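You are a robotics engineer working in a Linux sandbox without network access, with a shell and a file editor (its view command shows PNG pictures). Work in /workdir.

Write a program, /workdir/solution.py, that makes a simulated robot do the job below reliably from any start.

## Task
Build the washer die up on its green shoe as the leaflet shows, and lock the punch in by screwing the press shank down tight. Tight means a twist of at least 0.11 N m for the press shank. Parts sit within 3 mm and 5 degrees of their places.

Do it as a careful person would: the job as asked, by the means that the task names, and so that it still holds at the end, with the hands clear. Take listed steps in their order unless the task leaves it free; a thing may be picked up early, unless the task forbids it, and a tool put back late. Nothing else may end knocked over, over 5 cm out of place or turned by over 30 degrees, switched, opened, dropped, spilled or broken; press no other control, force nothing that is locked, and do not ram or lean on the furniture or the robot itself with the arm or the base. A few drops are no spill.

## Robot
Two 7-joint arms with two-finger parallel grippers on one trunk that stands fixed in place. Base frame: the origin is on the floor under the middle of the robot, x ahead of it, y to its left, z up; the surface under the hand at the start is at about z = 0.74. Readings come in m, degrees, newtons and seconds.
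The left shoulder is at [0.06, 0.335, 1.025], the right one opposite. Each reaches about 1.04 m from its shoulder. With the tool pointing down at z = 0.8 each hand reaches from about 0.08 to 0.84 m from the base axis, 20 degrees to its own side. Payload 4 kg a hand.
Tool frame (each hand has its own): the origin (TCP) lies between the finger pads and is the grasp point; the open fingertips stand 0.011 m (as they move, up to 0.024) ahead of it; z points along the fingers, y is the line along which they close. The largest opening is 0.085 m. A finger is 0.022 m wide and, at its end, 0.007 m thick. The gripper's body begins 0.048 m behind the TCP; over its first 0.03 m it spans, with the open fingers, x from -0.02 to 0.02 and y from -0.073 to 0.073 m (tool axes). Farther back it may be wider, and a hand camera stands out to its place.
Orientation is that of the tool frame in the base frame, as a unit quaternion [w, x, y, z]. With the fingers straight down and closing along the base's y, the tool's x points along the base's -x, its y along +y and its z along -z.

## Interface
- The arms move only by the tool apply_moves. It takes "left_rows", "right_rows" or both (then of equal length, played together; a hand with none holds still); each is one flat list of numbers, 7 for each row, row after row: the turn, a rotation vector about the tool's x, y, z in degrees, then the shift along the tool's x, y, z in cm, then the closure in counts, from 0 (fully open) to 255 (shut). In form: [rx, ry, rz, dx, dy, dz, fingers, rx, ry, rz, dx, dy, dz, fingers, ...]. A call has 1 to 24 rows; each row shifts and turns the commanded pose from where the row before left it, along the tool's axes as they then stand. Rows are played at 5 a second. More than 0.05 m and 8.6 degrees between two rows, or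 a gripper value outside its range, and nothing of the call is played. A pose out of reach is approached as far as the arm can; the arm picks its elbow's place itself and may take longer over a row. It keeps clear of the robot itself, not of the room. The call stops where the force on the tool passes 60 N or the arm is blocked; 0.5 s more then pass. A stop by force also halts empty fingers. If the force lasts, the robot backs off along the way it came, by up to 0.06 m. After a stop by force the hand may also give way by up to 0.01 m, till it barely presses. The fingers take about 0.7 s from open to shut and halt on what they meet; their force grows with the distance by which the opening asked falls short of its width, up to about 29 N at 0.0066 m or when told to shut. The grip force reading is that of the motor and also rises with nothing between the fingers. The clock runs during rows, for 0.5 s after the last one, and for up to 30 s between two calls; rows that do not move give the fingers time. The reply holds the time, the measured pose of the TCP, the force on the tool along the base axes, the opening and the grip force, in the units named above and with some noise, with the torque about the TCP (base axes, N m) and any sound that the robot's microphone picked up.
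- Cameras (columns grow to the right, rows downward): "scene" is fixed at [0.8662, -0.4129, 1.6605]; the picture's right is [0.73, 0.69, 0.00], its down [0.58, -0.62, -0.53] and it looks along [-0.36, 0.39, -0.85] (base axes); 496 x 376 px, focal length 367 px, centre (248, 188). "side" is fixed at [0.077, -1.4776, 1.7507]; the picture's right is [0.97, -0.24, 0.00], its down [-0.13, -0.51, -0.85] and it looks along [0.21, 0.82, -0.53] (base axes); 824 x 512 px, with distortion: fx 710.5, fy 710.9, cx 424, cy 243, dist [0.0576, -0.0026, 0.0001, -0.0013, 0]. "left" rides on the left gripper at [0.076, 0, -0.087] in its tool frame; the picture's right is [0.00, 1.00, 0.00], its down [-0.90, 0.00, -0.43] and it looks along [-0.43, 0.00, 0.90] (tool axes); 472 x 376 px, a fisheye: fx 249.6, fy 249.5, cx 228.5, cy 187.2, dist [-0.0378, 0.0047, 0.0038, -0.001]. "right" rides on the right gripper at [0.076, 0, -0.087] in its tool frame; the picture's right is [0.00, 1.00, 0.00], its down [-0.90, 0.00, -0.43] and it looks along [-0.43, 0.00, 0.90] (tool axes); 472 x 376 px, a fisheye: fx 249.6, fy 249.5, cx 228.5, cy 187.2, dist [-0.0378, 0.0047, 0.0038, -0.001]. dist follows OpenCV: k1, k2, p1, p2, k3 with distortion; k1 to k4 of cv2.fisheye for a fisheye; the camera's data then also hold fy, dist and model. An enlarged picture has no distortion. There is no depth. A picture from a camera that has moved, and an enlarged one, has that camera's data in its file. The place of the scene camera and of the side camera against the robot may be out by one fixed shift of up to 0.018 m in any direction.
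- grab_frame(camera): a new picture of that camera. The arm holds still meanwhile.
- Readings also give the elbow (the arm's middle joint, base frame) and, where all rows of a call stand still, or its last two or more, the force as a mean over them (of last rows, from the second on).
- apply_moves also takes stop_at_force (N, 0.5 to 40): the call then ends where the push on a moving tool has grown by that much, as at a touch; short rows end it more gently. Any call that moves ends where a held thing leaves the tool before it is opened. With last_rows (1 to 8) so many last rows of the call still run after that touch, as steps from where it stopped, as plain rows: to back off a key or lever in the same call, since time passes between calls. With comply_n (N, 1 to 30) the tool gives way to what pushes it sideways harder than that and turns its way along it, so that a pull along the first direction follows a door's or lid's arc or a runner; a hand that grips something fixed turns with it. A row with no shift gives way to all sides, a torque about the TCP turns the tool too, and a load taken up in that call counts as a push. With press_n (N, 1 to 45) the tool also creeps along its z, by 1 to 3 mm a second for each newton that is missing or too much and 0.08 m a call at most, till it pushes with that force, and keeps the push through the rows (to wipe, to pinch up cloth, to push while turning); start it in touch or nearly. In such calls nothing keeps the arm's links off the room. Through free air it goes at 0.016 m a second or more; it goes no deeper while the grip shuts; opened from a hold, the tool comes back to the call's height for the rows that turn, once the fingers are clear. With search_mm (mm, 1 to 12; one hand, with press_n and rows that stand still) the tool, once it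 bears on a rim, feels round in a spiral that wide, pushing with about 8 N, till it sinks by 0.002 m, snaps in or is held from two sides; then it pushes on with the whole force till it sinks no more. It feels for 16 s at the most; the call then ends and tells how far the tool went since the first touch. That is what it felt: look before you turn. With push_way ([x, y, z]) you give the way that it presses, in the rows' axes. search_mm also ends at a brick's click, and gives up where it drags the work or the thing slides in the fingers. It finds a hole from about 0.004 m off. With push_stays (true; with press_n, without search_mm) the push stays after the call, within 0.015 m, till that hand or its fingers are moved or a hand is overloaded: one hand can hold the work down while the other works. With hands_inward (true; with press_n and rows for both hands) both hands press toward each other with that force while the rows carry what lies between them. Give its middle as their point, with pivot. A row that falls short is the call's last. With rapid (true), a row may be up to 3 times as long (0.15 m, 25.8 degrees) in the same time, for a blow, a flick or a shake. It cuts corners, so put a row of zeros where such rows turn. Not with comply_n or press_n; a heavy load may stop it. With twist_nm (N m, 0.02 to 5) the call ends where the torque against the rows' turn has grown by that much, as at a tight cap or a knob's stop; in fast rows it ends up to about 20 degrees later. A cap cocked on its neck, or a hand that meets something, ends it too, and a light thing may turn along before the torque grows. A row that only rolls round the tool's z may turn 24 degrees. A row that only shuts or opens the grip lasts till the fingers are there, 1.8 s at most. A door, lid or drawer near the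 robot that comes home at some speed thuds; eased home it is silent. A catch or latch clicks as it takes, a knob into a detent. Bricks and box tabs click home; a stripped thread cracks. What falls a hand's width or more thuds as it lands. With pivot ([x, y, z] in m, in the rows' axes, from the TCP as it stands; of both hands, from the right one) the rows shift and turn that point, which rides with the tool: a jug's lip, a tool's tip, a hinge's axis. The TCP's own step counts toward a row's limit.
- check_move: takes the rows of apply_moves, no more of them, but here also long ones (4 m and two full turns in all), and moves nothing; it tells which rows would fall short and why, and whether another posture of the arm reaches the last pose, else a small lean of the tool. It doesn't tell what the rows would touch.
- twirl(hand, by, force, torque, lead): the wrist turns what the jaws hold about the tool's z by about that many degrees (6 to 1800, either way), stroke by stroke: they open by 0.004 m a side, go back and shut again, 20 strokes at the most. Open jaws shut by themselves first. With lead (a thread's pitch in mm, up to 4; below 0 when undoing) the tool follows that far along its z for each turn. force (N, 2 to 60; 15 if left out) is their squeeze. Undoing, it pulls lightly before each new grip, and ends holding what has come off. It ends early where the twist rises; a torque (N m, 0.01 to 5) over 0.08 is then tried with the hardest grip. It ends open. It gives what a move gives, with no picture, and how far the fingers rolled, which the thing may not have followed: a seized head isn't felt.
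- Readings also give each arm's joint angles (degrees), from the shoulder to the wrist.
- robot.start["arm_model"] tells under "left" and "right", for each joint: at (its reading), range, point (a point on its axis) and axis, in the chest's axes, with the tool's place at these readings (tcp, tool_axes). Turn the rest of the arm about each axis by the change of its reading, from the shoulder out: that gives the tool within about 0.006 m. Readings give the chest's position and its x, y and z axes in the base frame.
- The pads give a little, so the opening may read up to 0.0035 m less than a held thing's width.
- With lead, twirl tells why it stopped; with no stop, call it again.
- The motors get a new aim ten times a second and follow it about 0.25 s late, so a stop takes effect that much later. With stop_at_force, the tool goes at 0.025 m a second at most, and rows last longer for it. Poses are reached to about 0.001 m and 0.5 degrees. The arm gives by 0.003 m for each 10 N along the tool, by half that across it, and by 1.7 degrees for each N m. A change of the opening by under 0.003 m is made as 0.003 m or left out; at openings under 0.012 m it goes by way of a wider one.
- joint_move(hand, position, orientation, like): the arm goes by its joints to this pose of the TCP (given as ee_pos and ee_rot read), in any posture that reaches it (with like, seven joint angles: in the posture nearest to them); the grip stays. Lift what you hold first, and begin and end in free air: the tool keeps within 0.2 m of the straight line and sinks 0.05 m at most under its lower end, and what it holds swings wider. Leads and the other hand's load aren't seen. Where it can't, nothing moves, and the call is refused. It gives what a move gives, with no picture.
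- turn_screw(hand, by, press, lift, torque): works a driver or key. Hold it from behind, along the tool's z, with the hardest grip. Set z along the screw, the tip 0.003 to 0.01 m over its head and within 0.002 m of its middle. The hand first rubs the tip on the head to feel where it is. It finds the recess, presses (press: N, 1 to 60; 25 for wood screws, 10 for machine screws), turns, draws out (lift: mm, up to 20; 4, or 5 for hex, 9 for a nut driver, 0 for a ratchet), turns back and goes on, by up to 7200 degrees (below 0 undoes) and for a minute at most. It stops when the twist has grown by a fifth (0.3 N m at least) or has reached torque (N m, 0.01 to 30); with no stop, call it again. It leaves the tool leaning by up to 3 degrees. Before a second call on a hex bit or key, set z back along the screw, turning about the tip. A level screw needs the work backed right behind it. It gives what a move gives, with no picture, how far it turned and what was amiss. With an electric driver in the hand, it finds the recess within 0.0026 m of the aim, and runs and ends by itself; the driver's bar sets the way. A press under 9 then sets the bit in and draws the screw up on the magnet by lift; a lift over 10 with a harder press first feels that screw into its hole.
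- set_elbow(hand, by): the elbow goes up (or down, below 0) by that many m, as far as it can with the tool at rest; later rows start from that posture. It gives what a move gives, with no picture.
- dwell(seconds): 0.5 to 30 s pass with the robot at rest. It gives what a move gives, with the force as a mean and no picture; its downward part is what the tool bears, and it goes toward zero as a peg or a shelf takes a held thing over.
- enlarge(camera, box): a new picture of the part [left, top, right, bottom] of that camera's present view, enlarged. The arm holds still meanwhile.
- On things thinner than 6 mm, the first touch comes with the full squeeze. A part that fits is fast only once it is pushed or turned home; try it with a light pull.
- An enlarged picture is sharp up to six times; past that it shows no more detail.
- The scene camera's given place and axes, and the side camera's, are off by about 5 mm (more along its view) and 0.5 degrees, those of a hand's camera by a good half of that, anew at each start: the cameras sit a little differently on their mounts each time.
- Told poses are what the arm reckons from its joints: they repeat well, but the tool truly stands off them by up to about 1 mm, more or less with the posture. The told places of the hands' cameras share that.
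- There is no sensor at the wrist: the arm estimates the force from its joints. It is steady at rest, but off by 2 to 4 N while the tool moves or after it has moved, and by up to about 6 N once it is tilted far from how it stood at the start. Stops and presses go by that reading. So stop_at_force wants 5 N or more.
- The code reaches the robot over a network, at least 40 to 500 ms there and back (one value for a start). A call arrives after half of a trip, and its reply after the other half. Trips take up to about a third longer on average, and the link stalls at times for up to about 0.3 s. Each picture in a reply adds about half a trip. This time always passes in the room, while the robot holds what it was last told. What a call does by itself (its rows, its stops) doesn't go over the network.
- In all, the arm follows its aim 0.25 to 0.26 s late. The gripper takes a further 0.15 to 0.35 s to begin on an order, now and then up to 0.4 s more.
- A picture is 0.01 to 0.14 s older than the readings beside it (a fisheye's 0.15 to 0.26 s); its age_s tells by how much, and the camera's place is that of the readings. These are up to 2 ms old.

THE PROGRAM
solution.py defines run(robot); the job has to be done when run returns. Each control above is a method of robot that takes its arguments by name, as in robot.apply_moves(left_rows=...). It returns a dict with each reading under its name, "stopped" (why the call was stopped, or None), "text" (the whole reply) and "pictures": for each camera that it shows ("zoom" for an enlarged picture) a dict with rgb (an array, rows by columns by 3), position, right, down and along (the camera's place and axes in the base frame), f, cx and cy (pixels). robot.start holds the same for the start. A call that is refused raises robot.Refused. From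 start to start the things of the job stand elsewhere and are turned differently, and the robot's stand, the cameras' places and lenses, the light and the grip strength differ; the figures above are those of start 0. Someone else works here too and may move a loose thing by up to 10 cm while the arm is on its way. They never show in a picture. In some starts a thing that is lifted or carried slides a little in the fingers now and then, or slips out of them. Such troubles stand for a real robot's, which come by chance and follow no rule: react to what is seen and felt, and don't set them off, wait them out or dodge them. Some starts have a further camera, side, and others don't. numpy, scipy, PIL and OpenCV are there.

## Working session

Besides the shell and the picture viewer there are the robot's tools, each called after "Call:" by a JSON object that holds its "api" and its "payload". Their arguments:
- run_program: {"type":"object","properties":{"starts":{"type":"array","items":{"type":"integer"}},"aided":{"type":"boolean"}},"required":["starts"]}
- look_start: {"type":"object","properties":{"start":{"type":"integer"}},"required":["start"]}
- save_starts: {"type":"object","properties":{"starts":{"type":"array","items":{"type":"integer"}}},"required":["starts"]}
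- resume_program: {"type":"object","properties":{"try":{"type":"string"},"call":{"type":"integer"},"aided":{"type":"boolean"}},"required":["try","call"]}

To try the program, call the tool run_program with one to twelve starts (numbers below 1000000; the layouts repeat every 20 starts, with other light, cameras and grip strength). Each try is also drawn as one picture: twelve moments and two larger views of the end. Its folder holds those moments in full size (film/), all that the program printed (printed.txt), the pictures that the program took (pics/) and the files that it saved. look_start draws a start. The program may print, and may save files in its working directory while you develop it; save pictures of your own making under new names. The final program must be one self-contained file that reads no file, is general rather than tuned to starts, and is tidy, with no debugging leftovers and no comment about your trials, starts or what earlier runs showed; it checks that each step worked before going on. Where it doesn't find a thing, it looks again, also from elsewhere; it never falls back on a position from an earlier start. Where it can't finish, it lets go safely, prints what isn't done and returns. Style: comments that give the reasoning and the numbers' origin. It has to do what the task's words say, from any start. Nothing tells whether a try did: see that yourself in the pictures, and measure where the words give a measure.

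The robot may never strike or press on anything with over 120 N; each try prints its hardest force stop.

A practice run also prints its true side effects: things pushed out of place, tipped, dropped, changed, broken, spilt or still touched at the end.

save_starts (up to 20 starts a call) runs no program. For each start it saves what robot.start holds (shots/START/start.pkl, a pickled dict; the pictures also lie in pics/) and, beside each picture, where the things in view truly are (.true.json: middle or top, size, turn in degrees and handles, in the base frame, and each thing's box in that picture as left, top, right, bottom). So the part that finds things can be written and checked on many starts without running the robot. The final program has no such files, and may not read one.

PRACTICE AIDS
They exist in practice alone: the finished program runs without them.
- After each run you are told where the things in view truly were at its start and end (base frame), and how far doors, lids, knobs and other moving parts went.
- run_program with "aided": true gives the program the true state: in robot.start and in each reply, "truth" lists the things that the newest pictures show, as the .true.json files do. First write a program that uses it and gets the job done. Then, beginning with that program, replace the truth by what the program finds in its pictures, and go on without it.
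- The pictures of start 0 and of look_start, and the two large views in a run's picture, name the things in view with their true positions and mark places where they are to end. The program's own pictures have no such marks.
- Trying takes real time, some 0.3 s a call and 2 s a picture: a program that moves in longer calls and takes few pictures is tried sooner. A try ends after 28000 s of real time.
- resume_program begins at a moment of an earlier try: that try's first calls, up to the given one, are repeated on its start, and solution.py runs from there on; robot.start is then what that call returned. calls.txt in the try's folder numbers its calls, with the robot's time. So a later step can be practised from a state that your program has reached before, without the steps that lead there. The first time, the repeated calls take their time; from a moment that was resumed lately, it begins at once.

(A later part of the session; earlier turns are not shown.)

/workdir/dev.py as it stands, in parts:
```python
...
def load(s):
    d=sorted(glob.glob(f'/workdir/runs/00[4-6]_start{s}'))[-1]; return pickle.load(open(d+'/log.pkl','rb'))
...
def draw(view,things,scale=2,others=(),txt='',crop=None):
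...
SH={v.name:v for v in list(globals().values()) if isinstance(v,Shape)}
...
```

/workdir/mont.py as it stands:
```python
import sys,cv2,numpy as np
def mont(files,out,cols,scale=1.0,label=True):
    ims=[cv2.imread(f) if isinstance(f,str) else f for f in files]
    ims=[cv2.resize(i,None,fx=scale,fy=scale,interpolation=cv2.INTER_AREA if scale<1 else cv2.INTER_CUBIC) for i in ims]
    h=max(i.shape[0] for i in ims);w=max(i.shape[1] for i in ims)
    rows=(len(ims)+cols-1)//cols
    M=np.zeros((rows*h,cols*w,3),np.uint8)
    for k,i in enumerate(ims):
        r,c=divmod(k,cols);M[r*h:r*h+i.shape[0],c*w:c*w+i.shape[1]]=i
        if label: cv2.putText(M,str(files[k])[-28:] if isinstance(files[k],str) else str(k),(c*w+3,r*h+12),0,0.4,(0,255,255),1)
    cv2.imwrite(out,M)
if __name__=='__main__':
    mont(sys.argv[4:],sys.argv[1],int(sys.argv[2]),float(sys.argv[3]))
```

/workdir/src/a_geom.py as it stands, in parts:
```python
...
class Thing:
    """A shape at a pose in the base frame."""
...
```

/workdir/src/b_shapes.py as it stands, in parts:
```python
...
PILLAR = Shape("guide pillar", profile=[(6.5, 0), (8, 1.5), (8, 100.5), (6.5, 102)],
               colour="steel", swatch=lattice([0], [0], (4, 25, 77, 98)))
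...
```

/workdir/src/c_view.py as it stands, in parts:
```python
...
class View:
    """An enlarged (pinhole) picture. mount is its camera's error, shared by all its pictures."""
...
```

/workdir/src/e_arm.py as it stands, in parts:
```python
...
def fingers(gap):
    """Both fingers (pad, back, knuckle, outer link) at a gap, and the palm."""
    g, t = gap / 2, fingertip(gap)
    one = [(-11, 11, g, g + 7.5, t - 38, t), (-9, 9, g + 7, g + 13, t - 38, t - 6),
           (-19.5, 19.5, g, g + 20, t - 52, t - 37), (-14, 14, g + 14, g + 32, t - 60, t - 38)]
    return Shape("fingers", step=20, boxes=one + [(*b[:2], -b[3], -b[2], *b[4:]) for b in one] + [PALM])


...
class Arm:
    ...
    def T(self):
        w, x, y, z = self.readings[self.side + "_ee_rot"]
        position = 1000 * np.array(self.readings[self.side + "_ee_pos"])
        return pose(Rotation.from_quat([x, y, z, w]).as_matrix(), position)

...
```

```bash
cd /workdir; cat src/g_job.py; cat hooks.py build.py dev.py
```

```text
# ---------------------------------------------------------------- the job

TORQUE = 0.22       # N m: twice what is asked, and well under the 0.6 at which the pads slip on the knurl
SURE = 0.3          # close pictures bear out over 0.4 of a part's outline, and under 0.25 of a false match's


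class Mishap(Exception):
    """A step went wrong, so the part has to be looked for and tried again."""


class Stuck(Exception):
    """The job can't go on."""


class Job:
    def __init__(self, robot):
        readings = dict(robot.start)
        self.arms = [Arm(robot, side, readings) for side in ("left", "right")]
        self.shoe, self.table = None, REACHABLE
        self.built = []     # the parts in their seats
        self.loose = []     # all else that has been seen: the other parts, the holders and the leaflet
        self.seat = SEATS[0]
        self.surveys = 0

    @property
    def things(self):
        return [thing for thing in [self.shoe] + self.built + self.loose if thing]

    def seated(self):
        """The part now due, as it is to sit."""
        return Thing(self.seat.shape, self.shoe.T @ pose(p=(self.seat.x, 0, self.seat.foot)))

    def is_seated(self, part):
        # Two thirds of what the task allows, as the pictures err as well.
        off = part.centre - self.seated().centre
        if part.shape is SHANK:
            off[2] -= np.clip(off[2], -THREAD_LENGTH, 0)
        tilt = angle(part.axis, EZ)
        return np.abs(off).max() < 2.2 and (min(tilt, 180 - tilt) if part.shape in REVERSIBLE else tilt) < 4

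    # ------------------------------------------------ getting about

    def move(self, arm, *stations, **options):
        why = arm.go(*stations, **options)
        self.check_hold(arm)
        if why:
            raise Mishap(why)

    def check_hold(self, arm):
        if arm.held and arm.gap < arm.grasp.width - 6:
            self.fallen, arm.held = Thing(arm.held.shape, arm.T @ arm.held.T), None
            raise Mishap("the part slipped out of the fingers")

    def fly(self, arm, goal):
        """Takes a hand up, across at the lowest height that clears everything by 12 mm, and down to goal."""
        cloud = hand_points(round(arm.gap))
        if arm.held:
            part = apply(arm.held.T, skin(arm.held.shape, 8))
            cloud = np.vstack([cloud, np.c_[part, np.zeros(len(part))]])
        for level in np.arange(LOADED_HEIGHT if arm.held else EMPTY_HEIGHT, 360, 15):
            ends = [shifted(T, max(0, level - height(cloud, T)) * EZ) for T in (arm.aim, goal)]
            across = arm.route(ends, 20)[len(arm.route(ends[:1], 20)) - 1:]
            if clearances(cloud, across, self.things, 12).min() >= 12:
                return self.move(arm, *ends, goal, stride=25 if arm.held else 40)
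        raise Mishap("there is no clear way")

    def park(self, arm):
        if np.linalg.norm(arm.aim[:3, 3] - arm.home[:3, 3]) > 20:
            with contextlib.suppress(Mishap):
                self.fly(arm, arm.home)
        self.untangle(arm)

    def untangle(self, arm):
        """Routes are planned for the elbow up and the wrist bent its usual way; this gets the arm back to that."""
        if np.abs(arm.joints - arm.easy_joints)[[2, 4, 5]].max() > 75:
            arm.go(shifted(arm.aim, max(0, 1020 - arm.aim[2, 3]) * EZ))
            x, y, z, w = Rotation.from_matrix(arm.home[:3, :3]).as_quat()
            with contextlib.suppress(arm.robot.Refused):
                arm.call("joint_move", hand=arm.side, position=(arm.home[:3, 3] / 1000).tolist(),
                         orientation=[w, x, y, z], like=[*arm.easy_joints[:6].tolist(), 130.0 * arm.sign])
            arm.aim = arm.T

    def make_way(self, arm):
        for other in self.arms:
            if other is not arm:
                self.park(other)

    # ------------------------------------------------ looking

    def survey(self):
        """Pictures of all the table from 0.4 m up; each survey takes them from other places."""
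        ahead, aside = ((0, 0), (-50, 70), (40, -50))[self.surveys % 3]
        self.surveys += 1
        views = []
        for arm in self.arms:
            self.make_way(arm)
            arm.set_gap(OPEN)
            for x, y, pitch in ((410, 130, 0), (620, 130, -8), (620, 390, -8), (410, 390, 0)):
                with contextlib.suppress(Mishap):
                    self.fly(arm, pose(facing(0, pitch), [x + ahead, arm.sign * (y + aside), 1070]))
                views.append(arm.enlarge([114, 10, 344, 240]))      # the widest part clear of the fingers
        return views

    def look_at(self, arm, thing, count, earlier=(), turned=False):
        """The views earlier and up to count more, close up and from different sides."""
        views, others = list(earlier), [other for other in self.things if other is not thing]
        self.make_way(arm)
        for _ in range(count + 4):
            T = viewpoint(arm, thing, others, views, turned) if len(views) < len(earlier) + count else None
            if T is None:
                break
            try:
                if not arm.can_reach(T):
                    raise Mishap("out of reach")
                self.fly(arm, T)
                views.append(arm.look(thing.points(), 30))
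            except Mishap:
                arm.barred.append(T)
        return views

    def examine(self, guess):
        """Looks closely where a part may be; notes it and gives it if it is there."""
        guesses = [guess]
        if guess.shape is self.seat.shape and np.linalg.norm((guess.centre - self.seated().centre)[:2]) < 40:
            guesses.append(self.seated())
        arm = min(self.arms, key=lambda a: np.linalg.norm(a.shoulder - guess.centre)
                  + np.linalg.norm(a.aim[:3, 3] - guess.centre) / 2)
        views = []
        for _ in range(2):
            views = self.look_at(arm, guess, 2, views)
            if not views:
                break
            part = close_match(guesses, views, self.things)
            if part.score > SURE:
                self.loose.append(part)
                return part
            if part.score < 0.6 * SURE:
                break
            guesses.append(part)

    def find_shoe(self, views):
        """Finds the shoe and, on it, the errors of the hand cameras' mounts."""
        for shape, least in ((SHOE, 0.3), (LEAFLET, 0.2)):
            self.loose += [m for m in overview_matches(shape, views, self.loose, REACHABLE)[:1] if m.score > least]
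        for shoe in [thing for thing in self.loose if thing.shape is SHOE]:
            for arm in self.arms[::-1]:
                close = []
                for count in (5, 3):
                    close = self.look_at(arm, shoe, count, close, turned=True)
                    arm.shoe = calibrate(shoe, close) if close else Thing(SHOE, shoe.T, 0)
                    if arm.shoe.score > 0.5:
                        break
            if all(arm.shoe.score > 0.4 for arm in self.arms):
                self.shoe = self.arms[0].shoe
        self.loose = []

    def missing(self, shape):
        wanted = max(1, sum(seat.shape is shape for seat in SEATS))
        return wanted > sum(thing.shape is shape for thing in self.things)

    def take_stock(self):
        """Looks over all the table: forgets what has gone from its place, and finds what is missing."""
        views = self.survey()
        if not self.shoe:
            self.find_shoe(views)
            if not self.shoe:
                return
        self.loose = [thing for thing in self.loose if still_there(thing, views, self.things)]
        for shape in (LEAFLET, PLATE, STRIPPER, PLATE_HOLDER, PILLAR_HOLDER):
            if self.missing(shape):
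                self.loose += [m for m in overview_matches(shape, views, self.things, self.table)[:1] if m.score > 0.25]
        self.table = table_area(self.shoe, views, self.things)
        # From high up one small part is easily taken for another, so each match is a lead to be looked at.
        # What the first round finds no longer misleads the second, which also searches past the table's edge.
        followed = []
        for area, shape in itertools.product((self.table, REACHABLE), (SPRING, PUNCH, PILLAR, SHANK, RING)):
            for lead in overview_matches(shape, views, self.things, area)[:4] if self.missing(shape) else ():
                if self.missing(shape) and all(lead.differs(old) > 15 for old in followed if old.shape is shape):
                    followed.append(lead)
                    self.examine(lead)

    def find(self):
        """The loose part of the kind now due that lies nearest to its seat."""
        for looks_left in range(3, -1, -1):
            parts = [thing for thing in self.loose if thing.shape is self.seat.shape]
            if parts:
                return min(parts, key=lambda part: np.linalg.norm(part.centre - self.seated().centre))
            if looks_left:
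                self.take_stock()
        raise Stuck(f"the {self.seat.shape.name if self.shoe else 'shoe'} can't be found")

    # ------------------------------------------------ handling

    def free_spots(self, part):
        """A few places on the table with room round them, from which one arm can serve the seat."""
        x0, x1, y0, y1 = np.add(self.table, (60, -60, 60, -60))
        spots = lattice(np.arange(x0, x1, 20), np.arange(y0, y1, 20), [TABLE_Z + 10])
        room = np.min([thing.distance(spots) for thing in self.things], 0)
        costs = ramp(room, 120, part.shape.radius + 15) + np.linalg.norm(spots - part.centre, axis=1) / 150
        seat = self.seated().centre
        costs += np.min([sum(ramp(np.linalg.norm((at - arm.shoulder)[..., :2], axis=-1), 520, 715) for at in (spots, seat))
                         + ramp(np.linalg.norm((spots - arm.shoulder)[:, :2], axis=1), 420, 250) for arm in self.arms], 0)
        chosen = []
        while len(chosen) < 4 and costs.min() < np.inf:
            chosen.append(spots[costs.argmin()] * [1, 1, 0])
            costs[np.linalg.norm((spots - chosen[-1])[:, :2], axis=1) < 70] = np.inf
        return chosen

    def resting_places(self, part):
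        """Poses of a part on the free spots: first upright, then lying so that a hand can easily stand it up."""
        shape, spots = part.shape, self.free_spots(part)
        if not spots:
            return []
        frames = np.array([pose(turn(EZ, yaw), spot) for spot in spots for yaw in range(0, 360, 15)])
        places = [frames @ resting(shape, [0], 999)[0]]
        if shape in LYING:
            lying = (frames @ resting(shape, [LYING[shape]], 999)[0])[:, None] @ [pose(), pose(turn(EZ, 180))]
            costs = [arm.strain(lying[:, k] @ pose(facing(0, pitch)))
                     for arm in self.arms for k in (0, 1) for pitch in (-50, 60)]
            places.append(lying[np.argsort(np.min(costs, 0))[:len(frames) // 4]].reshape(-1, 4, 4))
        return places

    def plan(self, part):
        """Straight to the seat if that can be done; else stood up, or at least laid, on a free spot first."""
        seats = twins(part.shape, self.seated().T)
        for goals in [seats] + self.resting_places(part):
            for _ in range(12):
                plan = best_plan(self.arms, part, goals, self.things, goals is seats)
                if not plan:
                    break
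                self.make_way(plan.arm)
                over_pick, over_place = (shifted(T, 70 * EZ) for T in (plan.pick, plan.place))
                if not plan.arm.can_reach(over_pick, plan.pick):
                    plan.arm.barred.append(plan.pick)
                elif not plan.arm.can_reach(over_pick, over_place, plan.place):
                    plan.arm.barred.append(plan.place)
                else:
                    return plan
        raise Mishap(f"there is no way to take hold of the {part.shape.name}")

    def pick(self, plan, part):
        arm, grasp = plan.arm, plan.grasp
        arm.set_gap(grasp.gap)
        self.fly(arm, shifted(plan.pick, -HOVER * plan.pick[:3, 2]))
        # One picture can't tell height or tilt, so these stay much as they were seen from two sides.
        seen = fit(part.shape, part.T, [arm.look(part.points(), 12)], [2, 2, 0.4, 0.5, 0.5, 2], self.things)
        if seen.score < 0.8 * SURE or seen.differs(part) > 8:
            raise Mishap(f"the {part.shape.name} is no longer where it was")
        tool = seen.T @ inverse(part.T) @ plan.pick
        self.move(arm, shifted(tool, -30 * tool[:3, 2]), stride=12)
        if arm.go(tool, stride=4, stop_at_force=8) and np.linalg.norm(arm.T[:3, 3] - tool[:3, 3]) > 2.5:
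            arm.barred.append(plan.pick)
            raise Mishap("the hand met something")
        arm.grasp = grasp
        arm.set_gap(0)
        # The pads give, so the gap reads up to 3.5 mm under the width.
        if not -5 < arm.gap - grasp.width < 2:
            raise Mishap(f"the fingers shut to {arm.gap:.0f} mm on a part {grasp.width:.0f} mm wide")
        arm.held = Thing(part.shape, inverse(grasp.T))
        self.move(arm, shifted(arm.aim, 40 * EZ), stride=6)

    def put(self, plan):
        """Lowers the held part into its seat or on to its spot, and lets go once it is down."""
        arm = plan.arm
        goal, depth = plan.place @ inverse(plan.grasp.T), 0
        if plan.final:
            goal, depth = arm.shoe.T @ inverse(self.shoe.T) @ goal, self.seat.mouth - self.seat.foot
        self.fly(arm, shifted(goal @ inverse(arm.held.T), (depth + 25) * EZ))
        for _ in range(3):
            view = arm.look(apply(arm.T, arm.held.points()), 15)
            seen = match_in_hand(arm.held, arm.T, view, self.things)
            if seen.score > 0.8 * SURE:
                arm.held = seen
            tool = goal @ inverse(arm.held.T)
            self.move(arm, shifted(tool, (depth + 20) * EZ), shifted(tool, (depth + 5) * EZ), stride=6)
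            # At 1.5 mm a row the stop's delay adds some 6 N. The aim is 2.5 mm too deep, to be sure of touching.
            arm.go(shifted(tool, -2.5 * EZ), stride=1.5 if plan.final else 1, stop_at_force=8 if plan.final else 6)
            self.check_hold(arm)
            if plan.final and arm.T[2, 3] - tool[2, 3] > 2:
                arm.play([arm.aim] * 4, press_n=10, search_mm=5, push_way=(-arm.aim[2, :3]).tolist())
                self.check_hold(arm)
            if not plan.final or arm.T[2, 3] - tool[2, 3] < 3:
                return self.let_go(arm)
            self.move(arm, shifted(arm.aim, (tool[2, 3] + depth + 25 - arm.aim[2, 3]) * EZ), stride=4)
        raise Mishap(f"the {arm.held.shape.name} won't go in")

    def let_go(self, arm):
        arm.held = None
        arm.set_gap(arm.grasp.gap)
        arm.go(shifted(arm.aim, -HOVER * arm.aim[:3, 2]), stride=10)

    def put_aside(self, arm):
        """Gets a part out of the hand without dropping it; gives where it should be now."""
        part = Thing(arm.held.shape, arm.T @ arm.held.T)
        for goals in self.resting_places(part):
            place = easiest(arm, arm.grasp, goals @ arm.grasp.T, self.things, np.inf)
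< truncated lines 297-303 >
...           arm.go(shifted(arm.aim, (TABLE_Z - arm.aim[2, 3]) * EZ), stride=2, stop_at_force=6)
            part = Thing(part.shape, arm.T @ arm.held.T)
            self.let_go(arm)
        return part

    def shift(self, part):
        """One try at getting a part to its seat, or ready for it; gives where to look for it afterwards."""
        self.loose.remove(part)
        self.fallen, ends = None, [part]
        try:
            plan = self.plan(part)
            ends.append(Thing(part.shape, plan.place @ inverse(plan.grasp.T)))
            self.pick(plan, part)
            self.put(plan)
            return ends[1]
        except Mishap as mishap:
            print(f"Trying again: {mishap}.")
        for arm in self.arms:
            if arm.held:
                ends.insert(0, self.put_aside(arm))
            elif arm.closure == 255:
                self.let_go(arm)
        if not self.fallen:
            return ends[0]
        below = shifted(self.fallen.T, (TABLE_Z - self.fallen.points()[:, 2].min()) * EZ)
        near = [end for end in ends if np.linalg.norm((end.centre - self.fallen.centre)[:2]) < 25]
        return near[0] if near else Thing(part.shape, below)

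    def fit_part(self, seat):
        self.seat = seat
        for _ in range(10):
            part = self.find()
            if self.is_seated(part):
                self.loose.remove(part)
                self.built.append(self.seated())
                return
            guess = self.shift(part)
            for arm in self.arms:
                self.untangle(arm)
            # What has gone from one place may be in the way at another, so it is found before anything else.
            if not self.examine(guess):
                self.take_stock()
        raise Stuck(f"the {seat.shape.name} could not be fitted")

    def tighten(self):
        """Screws the shank down till the twist is reached, and sees that it then stands on the plate."""
        grasp = next(grasp for grasp in grasps(SHANK) if grasp.fits)
        shank = self.built.pop()
        for _ in range(3):
            poses = twins(SHANK, shank.T) @ grasp.T
            ways = [(arm, easiest(arm, grasp, poses, self.things, np.inf)) for arm in self.arms]
            arm, (tool, _) = min([way for way in ways if way[1]], key=lambda way: way[1][1] - 3 * (way[0].side == "right"))
            tool = arm.shoe.T @ inverse(self.shoe.T) @ tool
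            self.make_way(arm)
            arm.grasp = grasp
            arm.set_gap(grasp.gap)
            self.fly(arm, shifted(tool, 45 * EZ))
            self.move(arm, tool, stride=4, stop_at_force=8)
            tight = False
            for _ in range(4):
                reply = arm.call("twirl", hand=arm.side, by=720, force=20, torque=TORQUE, lead=THREAD_PITCH)
                tight = "torque" in (reply["stopped"] or "")
                if tight or tool[2, 3] - arm.T[2, 3] > THREAD_LENGTH + 2:
                    break
            arm.aim = arm.T
            self.let_go(arm)
            seen = self.examine(shank)
            if seen:
                self.loose.remove(seen)
                sunk = self.seated().T[2, 3] - seen.T[2, 3]
                if tight and sunk > THREAD_LENGTH - 1.5:
                    self.built.append(seen)
                    return
                shank = Thing(SHANK, shifted(self.seated().T, -np.clip(sunk, 0, THREAD_LENGTH) * EZ))
        raise Stuck("the press shank could not be screwed down tight")

    def clear(self):
        for arm in self.arms:
            if arm.held:
                self.put_aside(arm)
        for arm in self.arms:
            self.park(arm)


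def run(robot):
    job = Job(robot)
    try:
        for seat in SEATS:
            job.fit_part(seat)
        job.tighten()
        print("The washer die is built up and its press shank is tight.")
    except (Stuck, Mishap, robot.Refused) as why:
        undone = [f"fitting the {seat.shape.name}" for seat in SEATS[len(job.built):]]
        print(f"Stopped, as {why}. Not done: {', '.join(undone + ['tightening the press shank'])}.")
    job.clear()
# dev only: logging wrappers
import pickle,time,traceback
np.set_printoptions(precision=1,suppress=True,linewidth=190)
LOG=[];TR={};CTX={}
def P(*a): print(f'[{CTX.get("t",0):6.1f}]',*a,flush=True)
def vdict(v): return dict(rgb=v.rgb,told=v.told,f=v.f,c=v.c,mount=v.mount.copy(),screens=[(round(2*t.shape.boxes[0,1,0]),t.T) for t in v.screens])
def tl(ts): return [(t.shape.name,t.T,t.score) for t in ts]
def terr(th):
    c=[t for t in CTX.get('truth') or [] if t['name']==th.shape.name]
    if not c: return 'no truth'
    t=min(c,key=lambda t:np.linalg.norm(np.array(t['centre'])*1000-th.centre))
    return f"err {th.centre-np.array(t['centre'])*1000} true tilt {t['tilt']}"
def desc(th): return f"{th.shape.name} at {th.centre} tilt {angle(th.axis,EZ):.1f} score {th.score:.2f} {terr(th)}" if th else 'None'
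class Spy:
    def __init__(s,r): s.r=r;s.start=r.start;s.Refused=r.Refused
    def __getattr__(s,n):
        def f(**k):
            r=getattr(s.r,n)(**k)
            if 'time_s' in r: CTX['t']=r['time_s']
            if n in('apply_moves','dwell'):
                for h in('left','right'): TR.setdefault(h,[]).append((r['time_s'],r[h+'_ee_pos'],r[h+'_ee_rot'],r[h+'_joint angles'],r[h+'_elbow']))
                CTX['last']=r
            if n=='enlarge': CTX['truth']=r.get('truth')
            if n=='check_move':
                if 'every row is in reach' not in r['text']: P('   check:',r['text'][:200].replace('\n',' '),CTX['last'][list(k)[0][:-5]+'_joint angles'],np.array(list(k.values())[0]).reshape(-1,7)[:,:6].round().tolist()[:4])
            elif r.get('stopped') or n in('twirl','joint_move') or 'search_mm' in k:
                h=k.get('hand') or ('left' if 'left_rows' in k else 'right')
                extra=[l for l in r['text'].split('\n') if not l.startswith(('left_','right_','chest','time_s'))]
                P('   ',n,h,np.array(r[h+'_ee_pos'])*1000,'F',np.array(r[h+'_contact_force']),' '.join(extra)[:260])
            elif 'sound' in r.get('text','') : P('    sound',[l for l in r['text'].split('\n') if 'sound' in l])
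            return r
        return f
def wrap(name):
    def deco(g):
        old=globals()[name]; globals()[name]=lambda *a,**k:g(old,*a,**k)
    return deco
def wrapm(name):
    def deco(g):
        old=getattr(Job,name); setattr(Job,name,lambda *a,**k:g(old,*a,**k))
    return deco
@wrap('close_match')
def _(old,guesses,views,known):
    t=time.process_time();r=old(guesses,views,known);P(f'  close({len(views)}) {desc(r)} from {guesses[0].centre} {time.process_time()-t:.0f}s')
    LOG.append(dict(tag='close',t=CTX['t'],guesses=tl(guesses),views=[vdict(v) for v in views],known=tl(known),r=tl([r]),truth=CTX.get('truth')));return r
@wrap('match_in_hand')
def _(old,held,tool,view,known):
    r=old(held,tool,view,known);d=r.centre-held.centre
    P(f'  inhand d {d} ang {np.degrees(Rotation.from_matrix(r.T[:3,:3]@held.T[:3,:3].T).as_rotvec())} {desc(Thing(r.shape,tool@r.T,r.score))}')
    LOG.append(dict(tag='hand',t=CTX['t'],held=tl([held]),tool=tool,views=[vdict(view)],known=tl(known),r=tl([r]),truth=CTX.get('truth')));return r
@wrap('fit')
def _(old,shape,T,views,sigma,*a,**k):
    r=old(shape,T,views,sigma,*a,**k)
    if CTX.get('pick'):
        P(f'  hover d {r.T[:3,3]-T[:3,3]} {desc(r)}');LOG.append(dict(tag='hover',t=CTX['t'],guesses=[(shape.name,T,1)],views=[vdict(v) for v in views],known=tl(a[0]),r=tl([r]),truth=CTX.get('truth')))
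    return r
@wrap('calibrate')
def _(old,shoe,views):
    r=old(shoe,views);P(f'calib({len(views)}) {r.T[:3,3]} yaw {yaw_of(r.T):.2f} score {r.score:.2f} mount {views[0].mount[:3]} {np.degrees(views[0].mount[3:])}')
    LOG.append(dict(tag='calib',t=CTX['t'],guesses=tl([shoe]),views=[vdict(v) for v in views],known=[],r=tl([r])));return r
@wrap('overview_matches')
def _(old,shape,views,known,table):
    t=time.process_time();r=old(shape,views,known,table);P(f' overview {shape.name}:',*[f'{x.centre.round()} {x.score:.2f}' for x in r[:3]],f'{time.process_time()-t:.0f}s');return r
@wrap('still_there')
def _(old,th,views,known):
    r=old(th,views,known)
    if not r: P(' gone:',th.shape.name,th.centre)
    return r
@wrapm('survey')
def _(old,s):
    P('SURVEY');r=old(s);LOG.append(dict(tag='survey',t=CTX['t'],views=[vdict(v) for v in r],known=tl(s.things),r=[]));return r
@wrapm('plan')
def _(old,s,part):
    t=time.process_time();r=old(s,part);g=r.grasp;a=r.arm
    P(f"PLAN {part.shape.name} {a.side} final={r.final} pitch {g.pitch} w {g.width} cost {g.cost:.1f} pick {r.pick[:3,3]} lean {angle(r.pick[:3,2],-EZ):.0f} {np.array(a.posture(r.pick)).round()} place {r.place[:3,3]} lean {angle(r.place[:3,2],-EZ):.0f} {np.array(a.posture(r.place)).round()} {time.process_time()-t:.0f}s");return r
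@wrapm('pick')
def _(old,s,plan,part):
    CTX['pick']=True
    try: return old(s,plan,part)
    finally: CTX['pick']=False;P(f'  picked gap {plan.arm.gap:.1f} joints {plan.arm.joints.round()}')
@wrapm('let_go')
def _(old,s,arm):
    P(f'  let go: foot {(arm.T@arm.held.T)[:3,3] if arm.held else None} F {np.array(arm.readings[arm.side+"_contact_force"])} joints {arm.joints.round()}');return old(s,arm)
_run=run
def run(robot):
    t=time.process_time()
    try: _run(Spy(robot))
    except Exception: print(traceback.format_exc())
    print(f'END t={CTX["t"]:.0f} cpu={time.process_time()-t:.0f}')
    for l in LOG:
        for v in l['views']: v['rgb']=cv2.imencode('.png',v['rgb'])[1]
    pickle.dump(LOG,open('log.pkl','wb'));pickle.dump(TR,open('trace.pkl','wb'))
import sys,glob
parts=[open(f).read().rstrip('\n') for f in sorted(glob.glob('/workdir/src/[a-y]_*.py'))]
for extra in sys.argv[1:]: parts.append(open(extra).read().rstrip('\n'))
open('/workdir/solution.py','w').write('\n\n\n'.join(parts)+'\n')
import pickle,glob,numpy as np,cv2,time,sys
from mont import mont
for f in sorted(glob.glob('/workdir/src/[a-y]_*.py')): exec(compile(open(f).read(),f,'exec'),globals())
np.set_printoptions(precision=2,suppress=True,linewidth=170)
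def load(s):
    d=sorted(glob.glob(f'/workdir/runs/00[4-6]_start{s}'))[-1]; return pickle.load(open(d+'/log.pkl','rb'))
STARTS=[17]+[s for s in range(20,40) if s!=37]
def draw(view,things,scale=2,others=(),txt='',crop=None):
    im=cv2.resize(view.rgb[...,::-1].copy(),None,fx=scale,fy=scale,interpolation=cv2.INTER_CUBIC)
    for t in things:
        p,_=view.outline(t.shape,t.T,others)
        if len(p):
          for u in view.project(p)[0]: cv2.circle(im,tuple(int(x) for x in np.round(((u+.5)*scale-.5)*16)),12,(0,255,0),-1,cv2.LINE_AA,4)
    if crop is not None:
        u=view.project(things[0].points())[0]*scale; a=np.maximum(u.min(0)-crop,0).astype(int); b=(u.max(0)+crop).astype(int); im=im[a[1]:b[1],a[0]:b[0]].copy()
    cv2.putText(im,txt,(3,16),0,.55,(0,255,255),1)
    return im
def fitdims(build,d0,sets,iters=4,reach=0.8,verbose=True,ms=None):
    """sets: list of [T,views,sigma]; alternates pose fits and a joint step of dims + poses"""
    d=dict(d0);keys=list(d)
    for it in range(iters):
        S=build(**d);H=np.eye(len(keys))*1e-1;g=np.zeros(len(keys))
        Ss=[build(**{**d,k:d[k]+1e-4}) for k in keys]
        for st in sets:
            st[0]=fit(S,st[0],st[1],st[2],reaches=(2.5,1.5,reach),mount_sigma=ms).T
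            Js=[];es=[];ws=[]
            for v in st[1]:
                eye=apply(inverse(st[0]),v.T[:3,3]); p,t=S.outline(eye); P=apply(st[0],p);ok=v.shows(P)
                if ok.sum()<6: continue
                n,off,cl,dep=v.find_edges(P,t@st[0][:3,:3].T,reach); u=v.project(P)[0];px=dep/v.f
                cols=[]
                for S2 in Ss:
                    p2,_=S2.outline(eye)
                    cols.append(((v.project(apply(st[0],p2))[0]-u)*n).sum(1)/1e-4*px if len(p2)==len(p) and np.abs(p2-p).max()<.01 else np.zeros(len(p)))
                for k in range(6):
                    e=np.zeros(6);e[k]=1e-4
                    cols.append(((v.project(apply(nudged(st[0],e),p))[0]-u)*n).sum(1)/1e-4*px)
                if ms is not None:
                  for k in range(6):
                    v.mount[k]+=1e-5;cols.append(((v.project(P)[0]-u)*n).sum(1)/1e-5*px);v.mount[k]-=1e-5
                Js.append(np.array(cols).T[ok]);es.append((off*px)[ok]);ws.append((cl/(1+(off*px/(reach/2))**2)**2/(0.09+px**2))[ok])
            if not Js: continue
            J=np.vstack(Js);e=np.concatenate(es);w=np.concatenate(ws);n=len(keys)
            A=J.T@(J*w[:,None]);b=J.T@(w*e);pr=(np.array(st[2])*[1,1,1,.0175,.0175,.0175])**-2.
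            if ms is not None:
                pm=(np.array(ms)*[1,1,1,.0175,.0175,.0175])**-2.;pr=np.r_[pr,pm];b[-6:]-=pm*st[1][0].mount
            A[n:,n:]+=np.diag(pr)
            K=A[:n,n:]@np.linalg.inv(A[n:,n:]);H+=A[:n,:n]-K@A[n:,:n];g+=b[:n]-K@b[n:]
        s=np.linalg.solve(H,g)
        for k,x in zip(keys,s): d[k]+=x
    if verbose: print({k:round(float(x),2) for k,x in d.items()})
    return d
def shoe0():
    L,W,H,s,rp,rh,cp,ch=72,42,26,46,15.25,8.1,1.25,1.3
    rims=[(0,0,H,rp+cp,H),(0,0,H-cp,rp,H)]+[r for x in(-s,s) for r in ((x,0,H,rh+ch,H),(x,0,H-ch,rh,H))]
    return Shape('shoe',boxes=[(-L,L,-W,W,0,H),(-95.7,95.7,-29.7,29.7,0,10)],rims=rims)
def calib0(V,zs=10):
    S=shoe0();v=V[0];im=v.smooth;mask=((im[...,1]>1.15*im[...,0])&(im[...,1]>.95*im[...,2])).astype(np.uint8)
    n,lab,st,c=cv2.connectedComponentsWithStats(mask);k=1+np.argmax(st[1:,4])
    r=v.T[:3,:3]@np.r_[(c[k]-v.c)/v.f,1];p=v.T[:3,3]+r*(760-v.T[2,3])/r[2]
    T=fit(S,pose(turn(EZ,90),[p[0],p[1],740]),V[:1],[10,10,.1,.01,.01,5],reaches=(8,5,3,2)).T
    return fit(S,T,V,[10,10,zs,.01,.01,5],reaches=(6,4,3,2,1.4,1,.7,.5),mount_sigma=[2,2,3.5,.3,.3,.3])
def rect(v,o,ex,ey,w,h,ppm=6,grid=10):
    xs=(np.arange(int(w*ppm))/ppm-w/2);ys=(np.arange(int(h*ppm))/ppm-h/2)
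    P=o+xs[None,:,None]*np.array(ex)+ys[:,None,None]*np.array(ey)
    u=v.project(P)[0].astype(np.float32)
    im=cv2.remap(v.rgb[...,::-1].copy(),u,None,cv2.INTER_CUBIC); ov=im.copy()
    for k in range(-40,41):
        x=int(round((k*grid+w/2)*ppm));y=int(round((k*grid+h/2)*ppm))
        cv2.line(ov,(x,0),(x,9999),(255,255,0),1);cv2.line(ov,(0,y),(9999,y),(255,255,0),1)
        cv2.putText(im,str(k*grid),(x+2,10),0,.35,(0,255,255));cv2.putText(im,str(k*grid),(0,y-2),0,.35,(0,255,255))
    return cv2.addWeighted(im,.8,ov,.2,0)
def data(s):
    L=load(s);C=pickle.load(open('/workdir/cal.pkl','rb'))[s]
    for l in L[:-1]: l['v']=View(l['pic'],C[l['h']][0].copy())
    return L,C
def truth(L,name): return [t for t in L[-1]['T'] if t['name']==name]
SH={v.name:v for v in list(globals().values()) if isinstance(v,Shape)}
def world(s):
    L=load(s);M,K=pickle.load(open(f'/workdir/v/w{s}.pkl','rb'))
    for l in L[:-1]: l['v']=mkview(l,M)
    return L,[Thing(SH[n],T) for n,T in K]

def mkview(l,M): return View(l['pic'],M[l['h']],[Thing(fingers(round(l['gap']*1000)),pose(l['pose'][1],l['pose'][0]*1000))])
```

```bash
cd /workdir; ls shots | head -30; python3 -c "
import pickle,numpy as np
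np.set_printoptions(precision=4,suppress=True,linewidth=170)
import glob
s=pickle.load(open(sorted(glob.glob('shots/*/start.pkl'))[0],'rb'))
for h in ('left','right'):
    m=s['arm_model'][h]
    for k,v in m.items(): print(h,k,v)
print(s['text'][:3000])
"; sed -n 292,306p src/g_job.py
```

```text
0
1
10
11
12
13
14
15
16
17
18
19
2
3
4
5
6
7
8
9
left at [-1.54, 18.99, -37.83, 86.5, 11.73, 78.59, 142.91]
left range [[-175.0, 175.0], [-126.0, 126.0], [-175.0, 175.0], [2.0, 145.0], [-175.0, 175.0], [-117.0, 117.0], [-175.0, 175.0]]
left point [[0.06, 0.33, -0.1284], [0.0599, 0.3354, 0.0], [0.1281, 0.3436, 0.1989], [0.193, 0.3403, 0.3991], [0.3523, 0.2119, 0.359], [0.435, 0.1491, 0.3379], [0.4347, 0.1491, 0.1705]]
left axis [[0.0, 0.0, -1.0], [-0.0269, 0.9996, 0.0], [0.3252, 0.0087, 0.9456], [0.5585, 0.8052, -0.1995], [0.7815, -0.5914, -0.1988], [0.6034, 0.7975, -0.0002], [-0.0009, 0.0004, -1.0]]
left slides [False, False, False, False, False, False, False]
left tcp [0.4346, 0.1491, 0.0284]
left tool_axes [[-1.0, 0.0004, 0.0009], [0.0004, 1.0, 0.0004], [-0.0009, 0.0004, -1.0]]
right at [-16.68, 31.78, -54.32, 82.61, 25.92, 78.64, 141.54]
right range [[-175.0, 175.0], [-126.0, 126.0], [-175.0, 175.0], [2.0, 145.0], [-175.0, 175.0], [-117.0, 117.0], [-175.0, 175.0]]
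right point [[0.06, -0.33, -0.1284], [0.0585, -0.3352, 0.0], [0.1628, -0.3731, 0.1788], [0.2658, -0.4, 0.3604], [0.4225, -0.2679, 0.3224], [0.5037, -0.203, 0.3017], [0.5039, -0.2028, 0.1343]]
right axis [[0.0, 0.0, 1.0], [0.2871, 0.9579, 0.0], [-0.5045, 0.1512, -0.8501], [-0.494, 0.757, 0.4278], [-0.7671, -0.611, 0.1953], [-0.6232, 0.7821, -0.0009], [-0.0019, -0.0003, 1.0]]
right slides [False, False, False, False, False, False, False]
right tcp [0.5041, -0.2028, -0.0078]
right tool_axes [[-1.0, -0.0016, -0.0019], [-0.0016, 1.0, 0.0003], [0.0019, 0.0003, -1.0]]
time_s: 0.0
left_ee_pos: [0.4345, 0.1494, 1.0533]
left_ee_rot: [-0.001, 0.0, 1.0, 0.0]
left_contact_force: [0.0, 0.0, 0.0]
left_ft_torque: [0.0, 0.0, 0.0]
left_finger_gap: 0.0852
left_grasp_force: 0.0
left_joint angles: [-1.5, 19.0, -37.8, 86.5, 11.7, 78.6, 142.9]
left_elbow: [0.193, 0.34, 1.424]
right_ee_pos: [0.5044, -0.2026, 1.0172]
right_ee_rot: [0.001, -0.001, 1.0, 0.0]
right_contact_force: [0.0, 0.0, 0.0]
right_ft_torque: [0.0, 0.0, 0.0]
right_finger_gap: 0.0852
right_grasp_force: 0.1
right_joint angles: [-16.7, 31.8, -54.3, 82.6, 25.9, 78.6, 141.5]
right_elbow: [0.266, -0.4, 1.385]
chest position: [-0.0001, 0.0001, 1.0246]
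chest axes: [[1.0, 0.0004, 0.0], [-0.0004, 1.0, 0.0], [0.0, 0.0, 1.0]]
    def put_aside(self, arm):
        """Gets a part out of the hand without dropping it; gives where it should be now."""
        part = Thing(arm.held.shape, arm.T @ arm.held.T)
        for goals in self.resting_places(part):
            place = easiest(arm, arm.grasp, goals @ arm.grasp.T, self.things, np.inf)
            if place and arm.held:
                with contextlib.suppress(Mishap):
                    self.put(Plan(arm, arm.grasp, None, place[0], False))
                    return Thing(part.shape, place[0] @ inverse(arm.grasp.T))
        if arm.held:
            # No spot could be reached, so it goes down on whatever is below.
            arm.go(shifted(arm.aim, (TABLE_Z - arm.aim[2, 3]) * EZ), stride=2, stop_at_force=6)
            part = Thing(part.shape, arm.T @ arm.held.T)
            self.let_go(arm)
        return part
```

```bash
cd /workdir; ls runs/018_start0; python3 -c "
import pickle,numpy as np
np.set_printoptions(precision=0,suppress=True,linewidth=170)
TR=pickle.load(open('runs/018_start0/trace.pkl','rb'))
last=None
for t,p,q,j,e in TR['right']:
    if t>810 and t<1000 and (last is None or np.abs(np.array(j)-last).max()>3):
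        print(round(t),np.array(p)*1000,np.round(q,2).tolist(),np.array(j),np.array(e)*1000); last=np.array(j)
"
```

```text
calls.txt
film
film.png
log.pkl
pics
printed.txt
solution.py
trace.pkl
811 [ 512. -120.  947.] [0.0, 0.77, 0.64, 0.0] [21. 31. -6. 84.  4. 66. 52.] [ 262. -258. 1387.]
815 [ 480. -111.  925.] [0.17, 0.17, 0.97, -0.03] [ 25.  24. -18. 105.  35.  47.  96.] [ 218. -262. 1409.]
825 [ 575. -476.  809.] [-0.26, 0.73, 0.52, 0.36] [-52.  63. -21.  76. -33.  67. 130.] [ 286. -629. 1215.]
828 [ 584. -450.  787.] [-0.26, 0.73, 0.52, 0.36] [-50.  65. -22.  78. -34.  63. 131.] [ 300. -625. 1205.]
830 [ 592. -427.  769.] [-0.26, 0.73, 0.52, 0.36] [-48.  66. -23.  80. -35.  59. 132.] [ 311. -622. 1195.]
835 [ 592. -427.  809.] [-0.26, 0.73, 0.52, 0.36] [-48.  62. -22.  81. -35.  61. 130.] [ 302. -610. 1225.]
839 [ 459. -491.  800.] [0.34, 0.55, 0.72, -0.26] [ 47.  60.  52. 128.  57.   9.  34.] [ 316.  -70. 1234.]
844 [ 459. -490.  780.] [0.34, 0.55, 0.72, -0.26] [ 47.  64.  51. 127.  56.   7.  32.] [ 324.  -59. 1208.]
850 [ 446. -441.  814.] [0.34, 0.55, 0.72, -0.26] [ 50.  53.  44. 127.  52.  21.  36.] [ 281.  -73. 1275.]
852 [ 445. -441. 1022.] [0.34, 0.55, 0.72, -0.26] [ 54.  18.  43. 118.  47.  57.  63.] [ 145. -226. 1424.]
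869 [ 434. -478.  983.] [-0.02, 0.98, -0.16, -0.1] [-168.  -34. -121.   87.  -24.   85.   31.] [ 295. -266. 1369.]
874 [ 478. -516.  912.] [0.16, 0.36, 0.92, -0.06] [-176.  -22. -146.  115.  -14.   28.  175.] [ 217. -303. 1415.]
879 [ 500. -563.  903.] [0.08, 0.86, 0.47, -0.16] [-166.  -50. -118.   84.  -24.   68.  103.] [ 375. -239. 1289.]
887 [ 460. -500.  844.] [0.0, 0.85, -0.53, 0.0] [-162.  -59.  -99.  104.  -61.   75.   15.] [ 400. -204. 1239.]
890 [ 461. -500.  808.] [0.0, 0.85, -0.53, -0.0] [-163.  -62. -102.  105.  -64.   72.   17.] [ 413. -207. 1218.]
892 [ 461. -500.  778.] [0.0, 0.85, -0.53, -0.0] [-164.  -64. -105.  106.  -68.   70.   19.] [ 423. -210. 1201.]
897 [ 462. -500.  818.] [0.0, 0.85, -0.53, -0.0] [-162.  -61. -101.  105.  -63.   73.   16.] [ 409. -205. 1224.]
902 [546. -50. 914.] [-0.0, 0.94, 0.33, 0.0] [-123.  -54. -114.   71.  -48.   83.   42.] [ 236.  -35. 1268.]
905 [381. 156. 802.] [-0.0, 0.92, 0.38, -0.0] [ -99.  -64. -119.   73.  -55.   74.   25.] [ 102.   48. 1206.]
912 [379. 154. 778.] [-0.0, 0.92, 0.38, 0.0] [ -98.  -65. -120.   75.  -57.   70.   26.] [ 100.   53. 1196.]
916 [378. 153. 841.] [-0.0, 0.92, 0.38, 0.0] [ -98.  -60. -117.   73.  -53.   76.   24.] [  94.   38. 1227.]
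918 [ 379.  153. 1021.] [-0.0, 0.92, 0.38, 0.0] [-101.  -50. -111.   54.  -47.   98.   16.] [ 108.   -6. 1289.]
930 [ 380. -430. 1070.] [0.0, 0.26, 0.97, -0.0] [-141.  -44.  -66.   97.  -41.  102. -136.] [ 287. -135. 1321.]
947 [382. -68. 957.] [0.0, 0.98, -0.19, 0.0] [-101.  -33. -114.   98.  -32.   70.  -27.] [  89.  -99. 1375.]
951 [383. 158. 843.] [-0.0, 0.67, 0.74, 0.0] [-111.  -50. -151.   71.  -25.   64.   58.] [ 163.  -20. 1291.]
954 [383. 157. 807.] [-0.0, 0.67, 0.74, 0.0] [-112.  -53. -152.   73.  -26.   60.   58.] [ 170.  -11. 1277.]
956 [383. 158. 778.] [-0.0, 0.67, 0.74, 0.0] [-112.  -55. -153.   74.  -27.   57.   60.] [ 175.   -2. 1262.]
960 [383. 158. 818.] [-0.0, 0.67, 0.74, 0.0] [-112.  -52. -152.   73.  -25.   61.   58.] [ 169.  -15. 1282.]
963 [526. -49. 915.] [-0.0, 0.94, 0.35, 0.0] [-129.  -44. -136.   76.  -31.   72.   35.] [ 231.  -90. 1326.]
968 [527. -49. 895.] [-0.0, 0.94, 0.35, 0.01] [-128.  -45. -136.   79.  -32.   68.   36.] [ 231.  -85. 1321.]
976 [526. -50. 938.] [-0.0, 0.94, 0.35, 0.01] [-128.  -42. -134.   76.  -30.   73.   35.] [ 220.  -94. 1335.]
977 [ 526.  -50. 1021.] [-0.0, 0.94, 0.35, 0.01] [-129.  -38. -134.   66.  -27.   85.   31.] [ 212. -114. 1353.]
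992 [ 467. -278. 1020.] [-0.0, 0.99, -0.17, -0.0] [-135.  -24. -120.   92.  -22.   76.   -2.] [ 175. -194. 1406.]
997 [ 541. -150.  979.] [-0.0, 0.34, 0.94, 0.0] [-144.  -34. -148.   76.  -18.   75.  137.] [ 241. -176. 1372.]
```

```bash
cd /workdir; cat >> dev.py <<'EOF'
def runlog(run):
    d=glob.glob(f'/workdir/runs/{run}*')[0]; L=pickle.load(open(d+'/log.pkl','rb'))
    th=lambda ts:[Thing(SH[n],T,s) for n,T,s in ts]
    for l in L:
        V=[]
        for v in l['views']:
            w=View.__new__(View); w.rgb=cv2.imdecode(v['rgb'],1); w.told=v['told'];w.f=v['f'];w.c=v['c'];w.mount=v['mount'];w.screens=[Thing(fingers(g),T) for g,T in v['screens']]
            w.smooth=cv2.GaussianBlur(w.rgb.astype(np.float32),(0,0),1.0); V.append(w)
        l['views']=V
        for k in ('guesses','known','r','held'):
            if k in l: l[k]=th(l[k])
    return L
EOF
cat mont.py; cat > t17.py <<'EOF'
from dev import *
L=runlog('018')
ims=[]
for l in L:
    if l['tag']=='close' and l['r'][0].shape is PILLAR:
        r=l['r'][0]
        print(l['t'],r.centre,r.axis,r.score,[ (v.T[:3,3]-r.centre).round() for v in l['views']])
        for v in l['views']: ims.append(draw(v,[r],1.5,l['known'],f"{l['t']:.0f}",crop=25))
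cv2.imwrite('v/a.png',mont(ims,4))
EOF
python3 t17.py
```

```text
import sys,cv2,numpy as np
def mont(files,out,cols,scale=1.0,label=True):
    ims=[cv2.imread(f) if isinstance(f,str) else f for f in files]
    ims=[cv2.resize(i,None,fx=scale,fy=scale,interpolation=cv2.INTER_AREA if scale<1 else cv2.INTER_CUBIC) for i in ims]
    h=max(i.shape[0] for i in ims);w=max(i.shape[1] for i in ims)
    rows=(len(ims)+cols-1)//cols
    M=np.zeros((rows*h,cols*w,3),np.uint8)
    for k,i in enumerate(ims):
        r,c=divmod(k,cols);M[r*h:r*h+i.shape[0],c*w:c*w+i.shape[1]]=i
        if label: cv2.putText(M,str(files[k])[-28:] if isinstance(files[k],str) else str(k),(c*w+3,r*h+12),0,0.4,(0,255,255),1)
    cv2.imwrite(out,M)
if __name__=='__main__':
    mont(sys.argv[4:],sys.argv[1],int(sys.argv[2]),float(sys.argv[3]))
193.0 [615.46 159.06 800.15] [-0.03 -0.    1.  ] 0.7035161614338091 [array([ -3.,  -5., 227.]), array([-147.,  -24.,  171.])]
204.9 [662.26 228.97 800.03] [0.   0.06 1.  ] 0.7227655241484686 [array([  4.,   7., 226.]), array([ -5., 153., 170.])]
403.8 [525.88 -94.58 795.2 ] [-0.02 -0.01  1.  ] 0.7820093687129537 [array([  3.,  -6., 224.]), array([-126.,  -74.,  168.])]
441.1 [526.43  -1.41 795.3 ] [-0.03 -0.04  1.  ] 0.7335500293077825 [array([  1.,  -6., 225.]), array([ -96., -113.,  170.])]Traceback (most recent call last):
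  File "/workdir/t17.py", line 9, in <module>
    cv2.imwrite('v/a.png',mont(ims,4))
                          ~~~~^^^^^^^
TypeError: mont() missing 1 required positional argument: 'cols'
```

```bash
cd /workdir; sed -i "s/cv2.imwrite('v\/a.png',mont(ims,4))/mont(ims,'v\/a.png',4,1.5)/" t17.py; python3 t17.py >/dev/null
```

```text
(no output)
```

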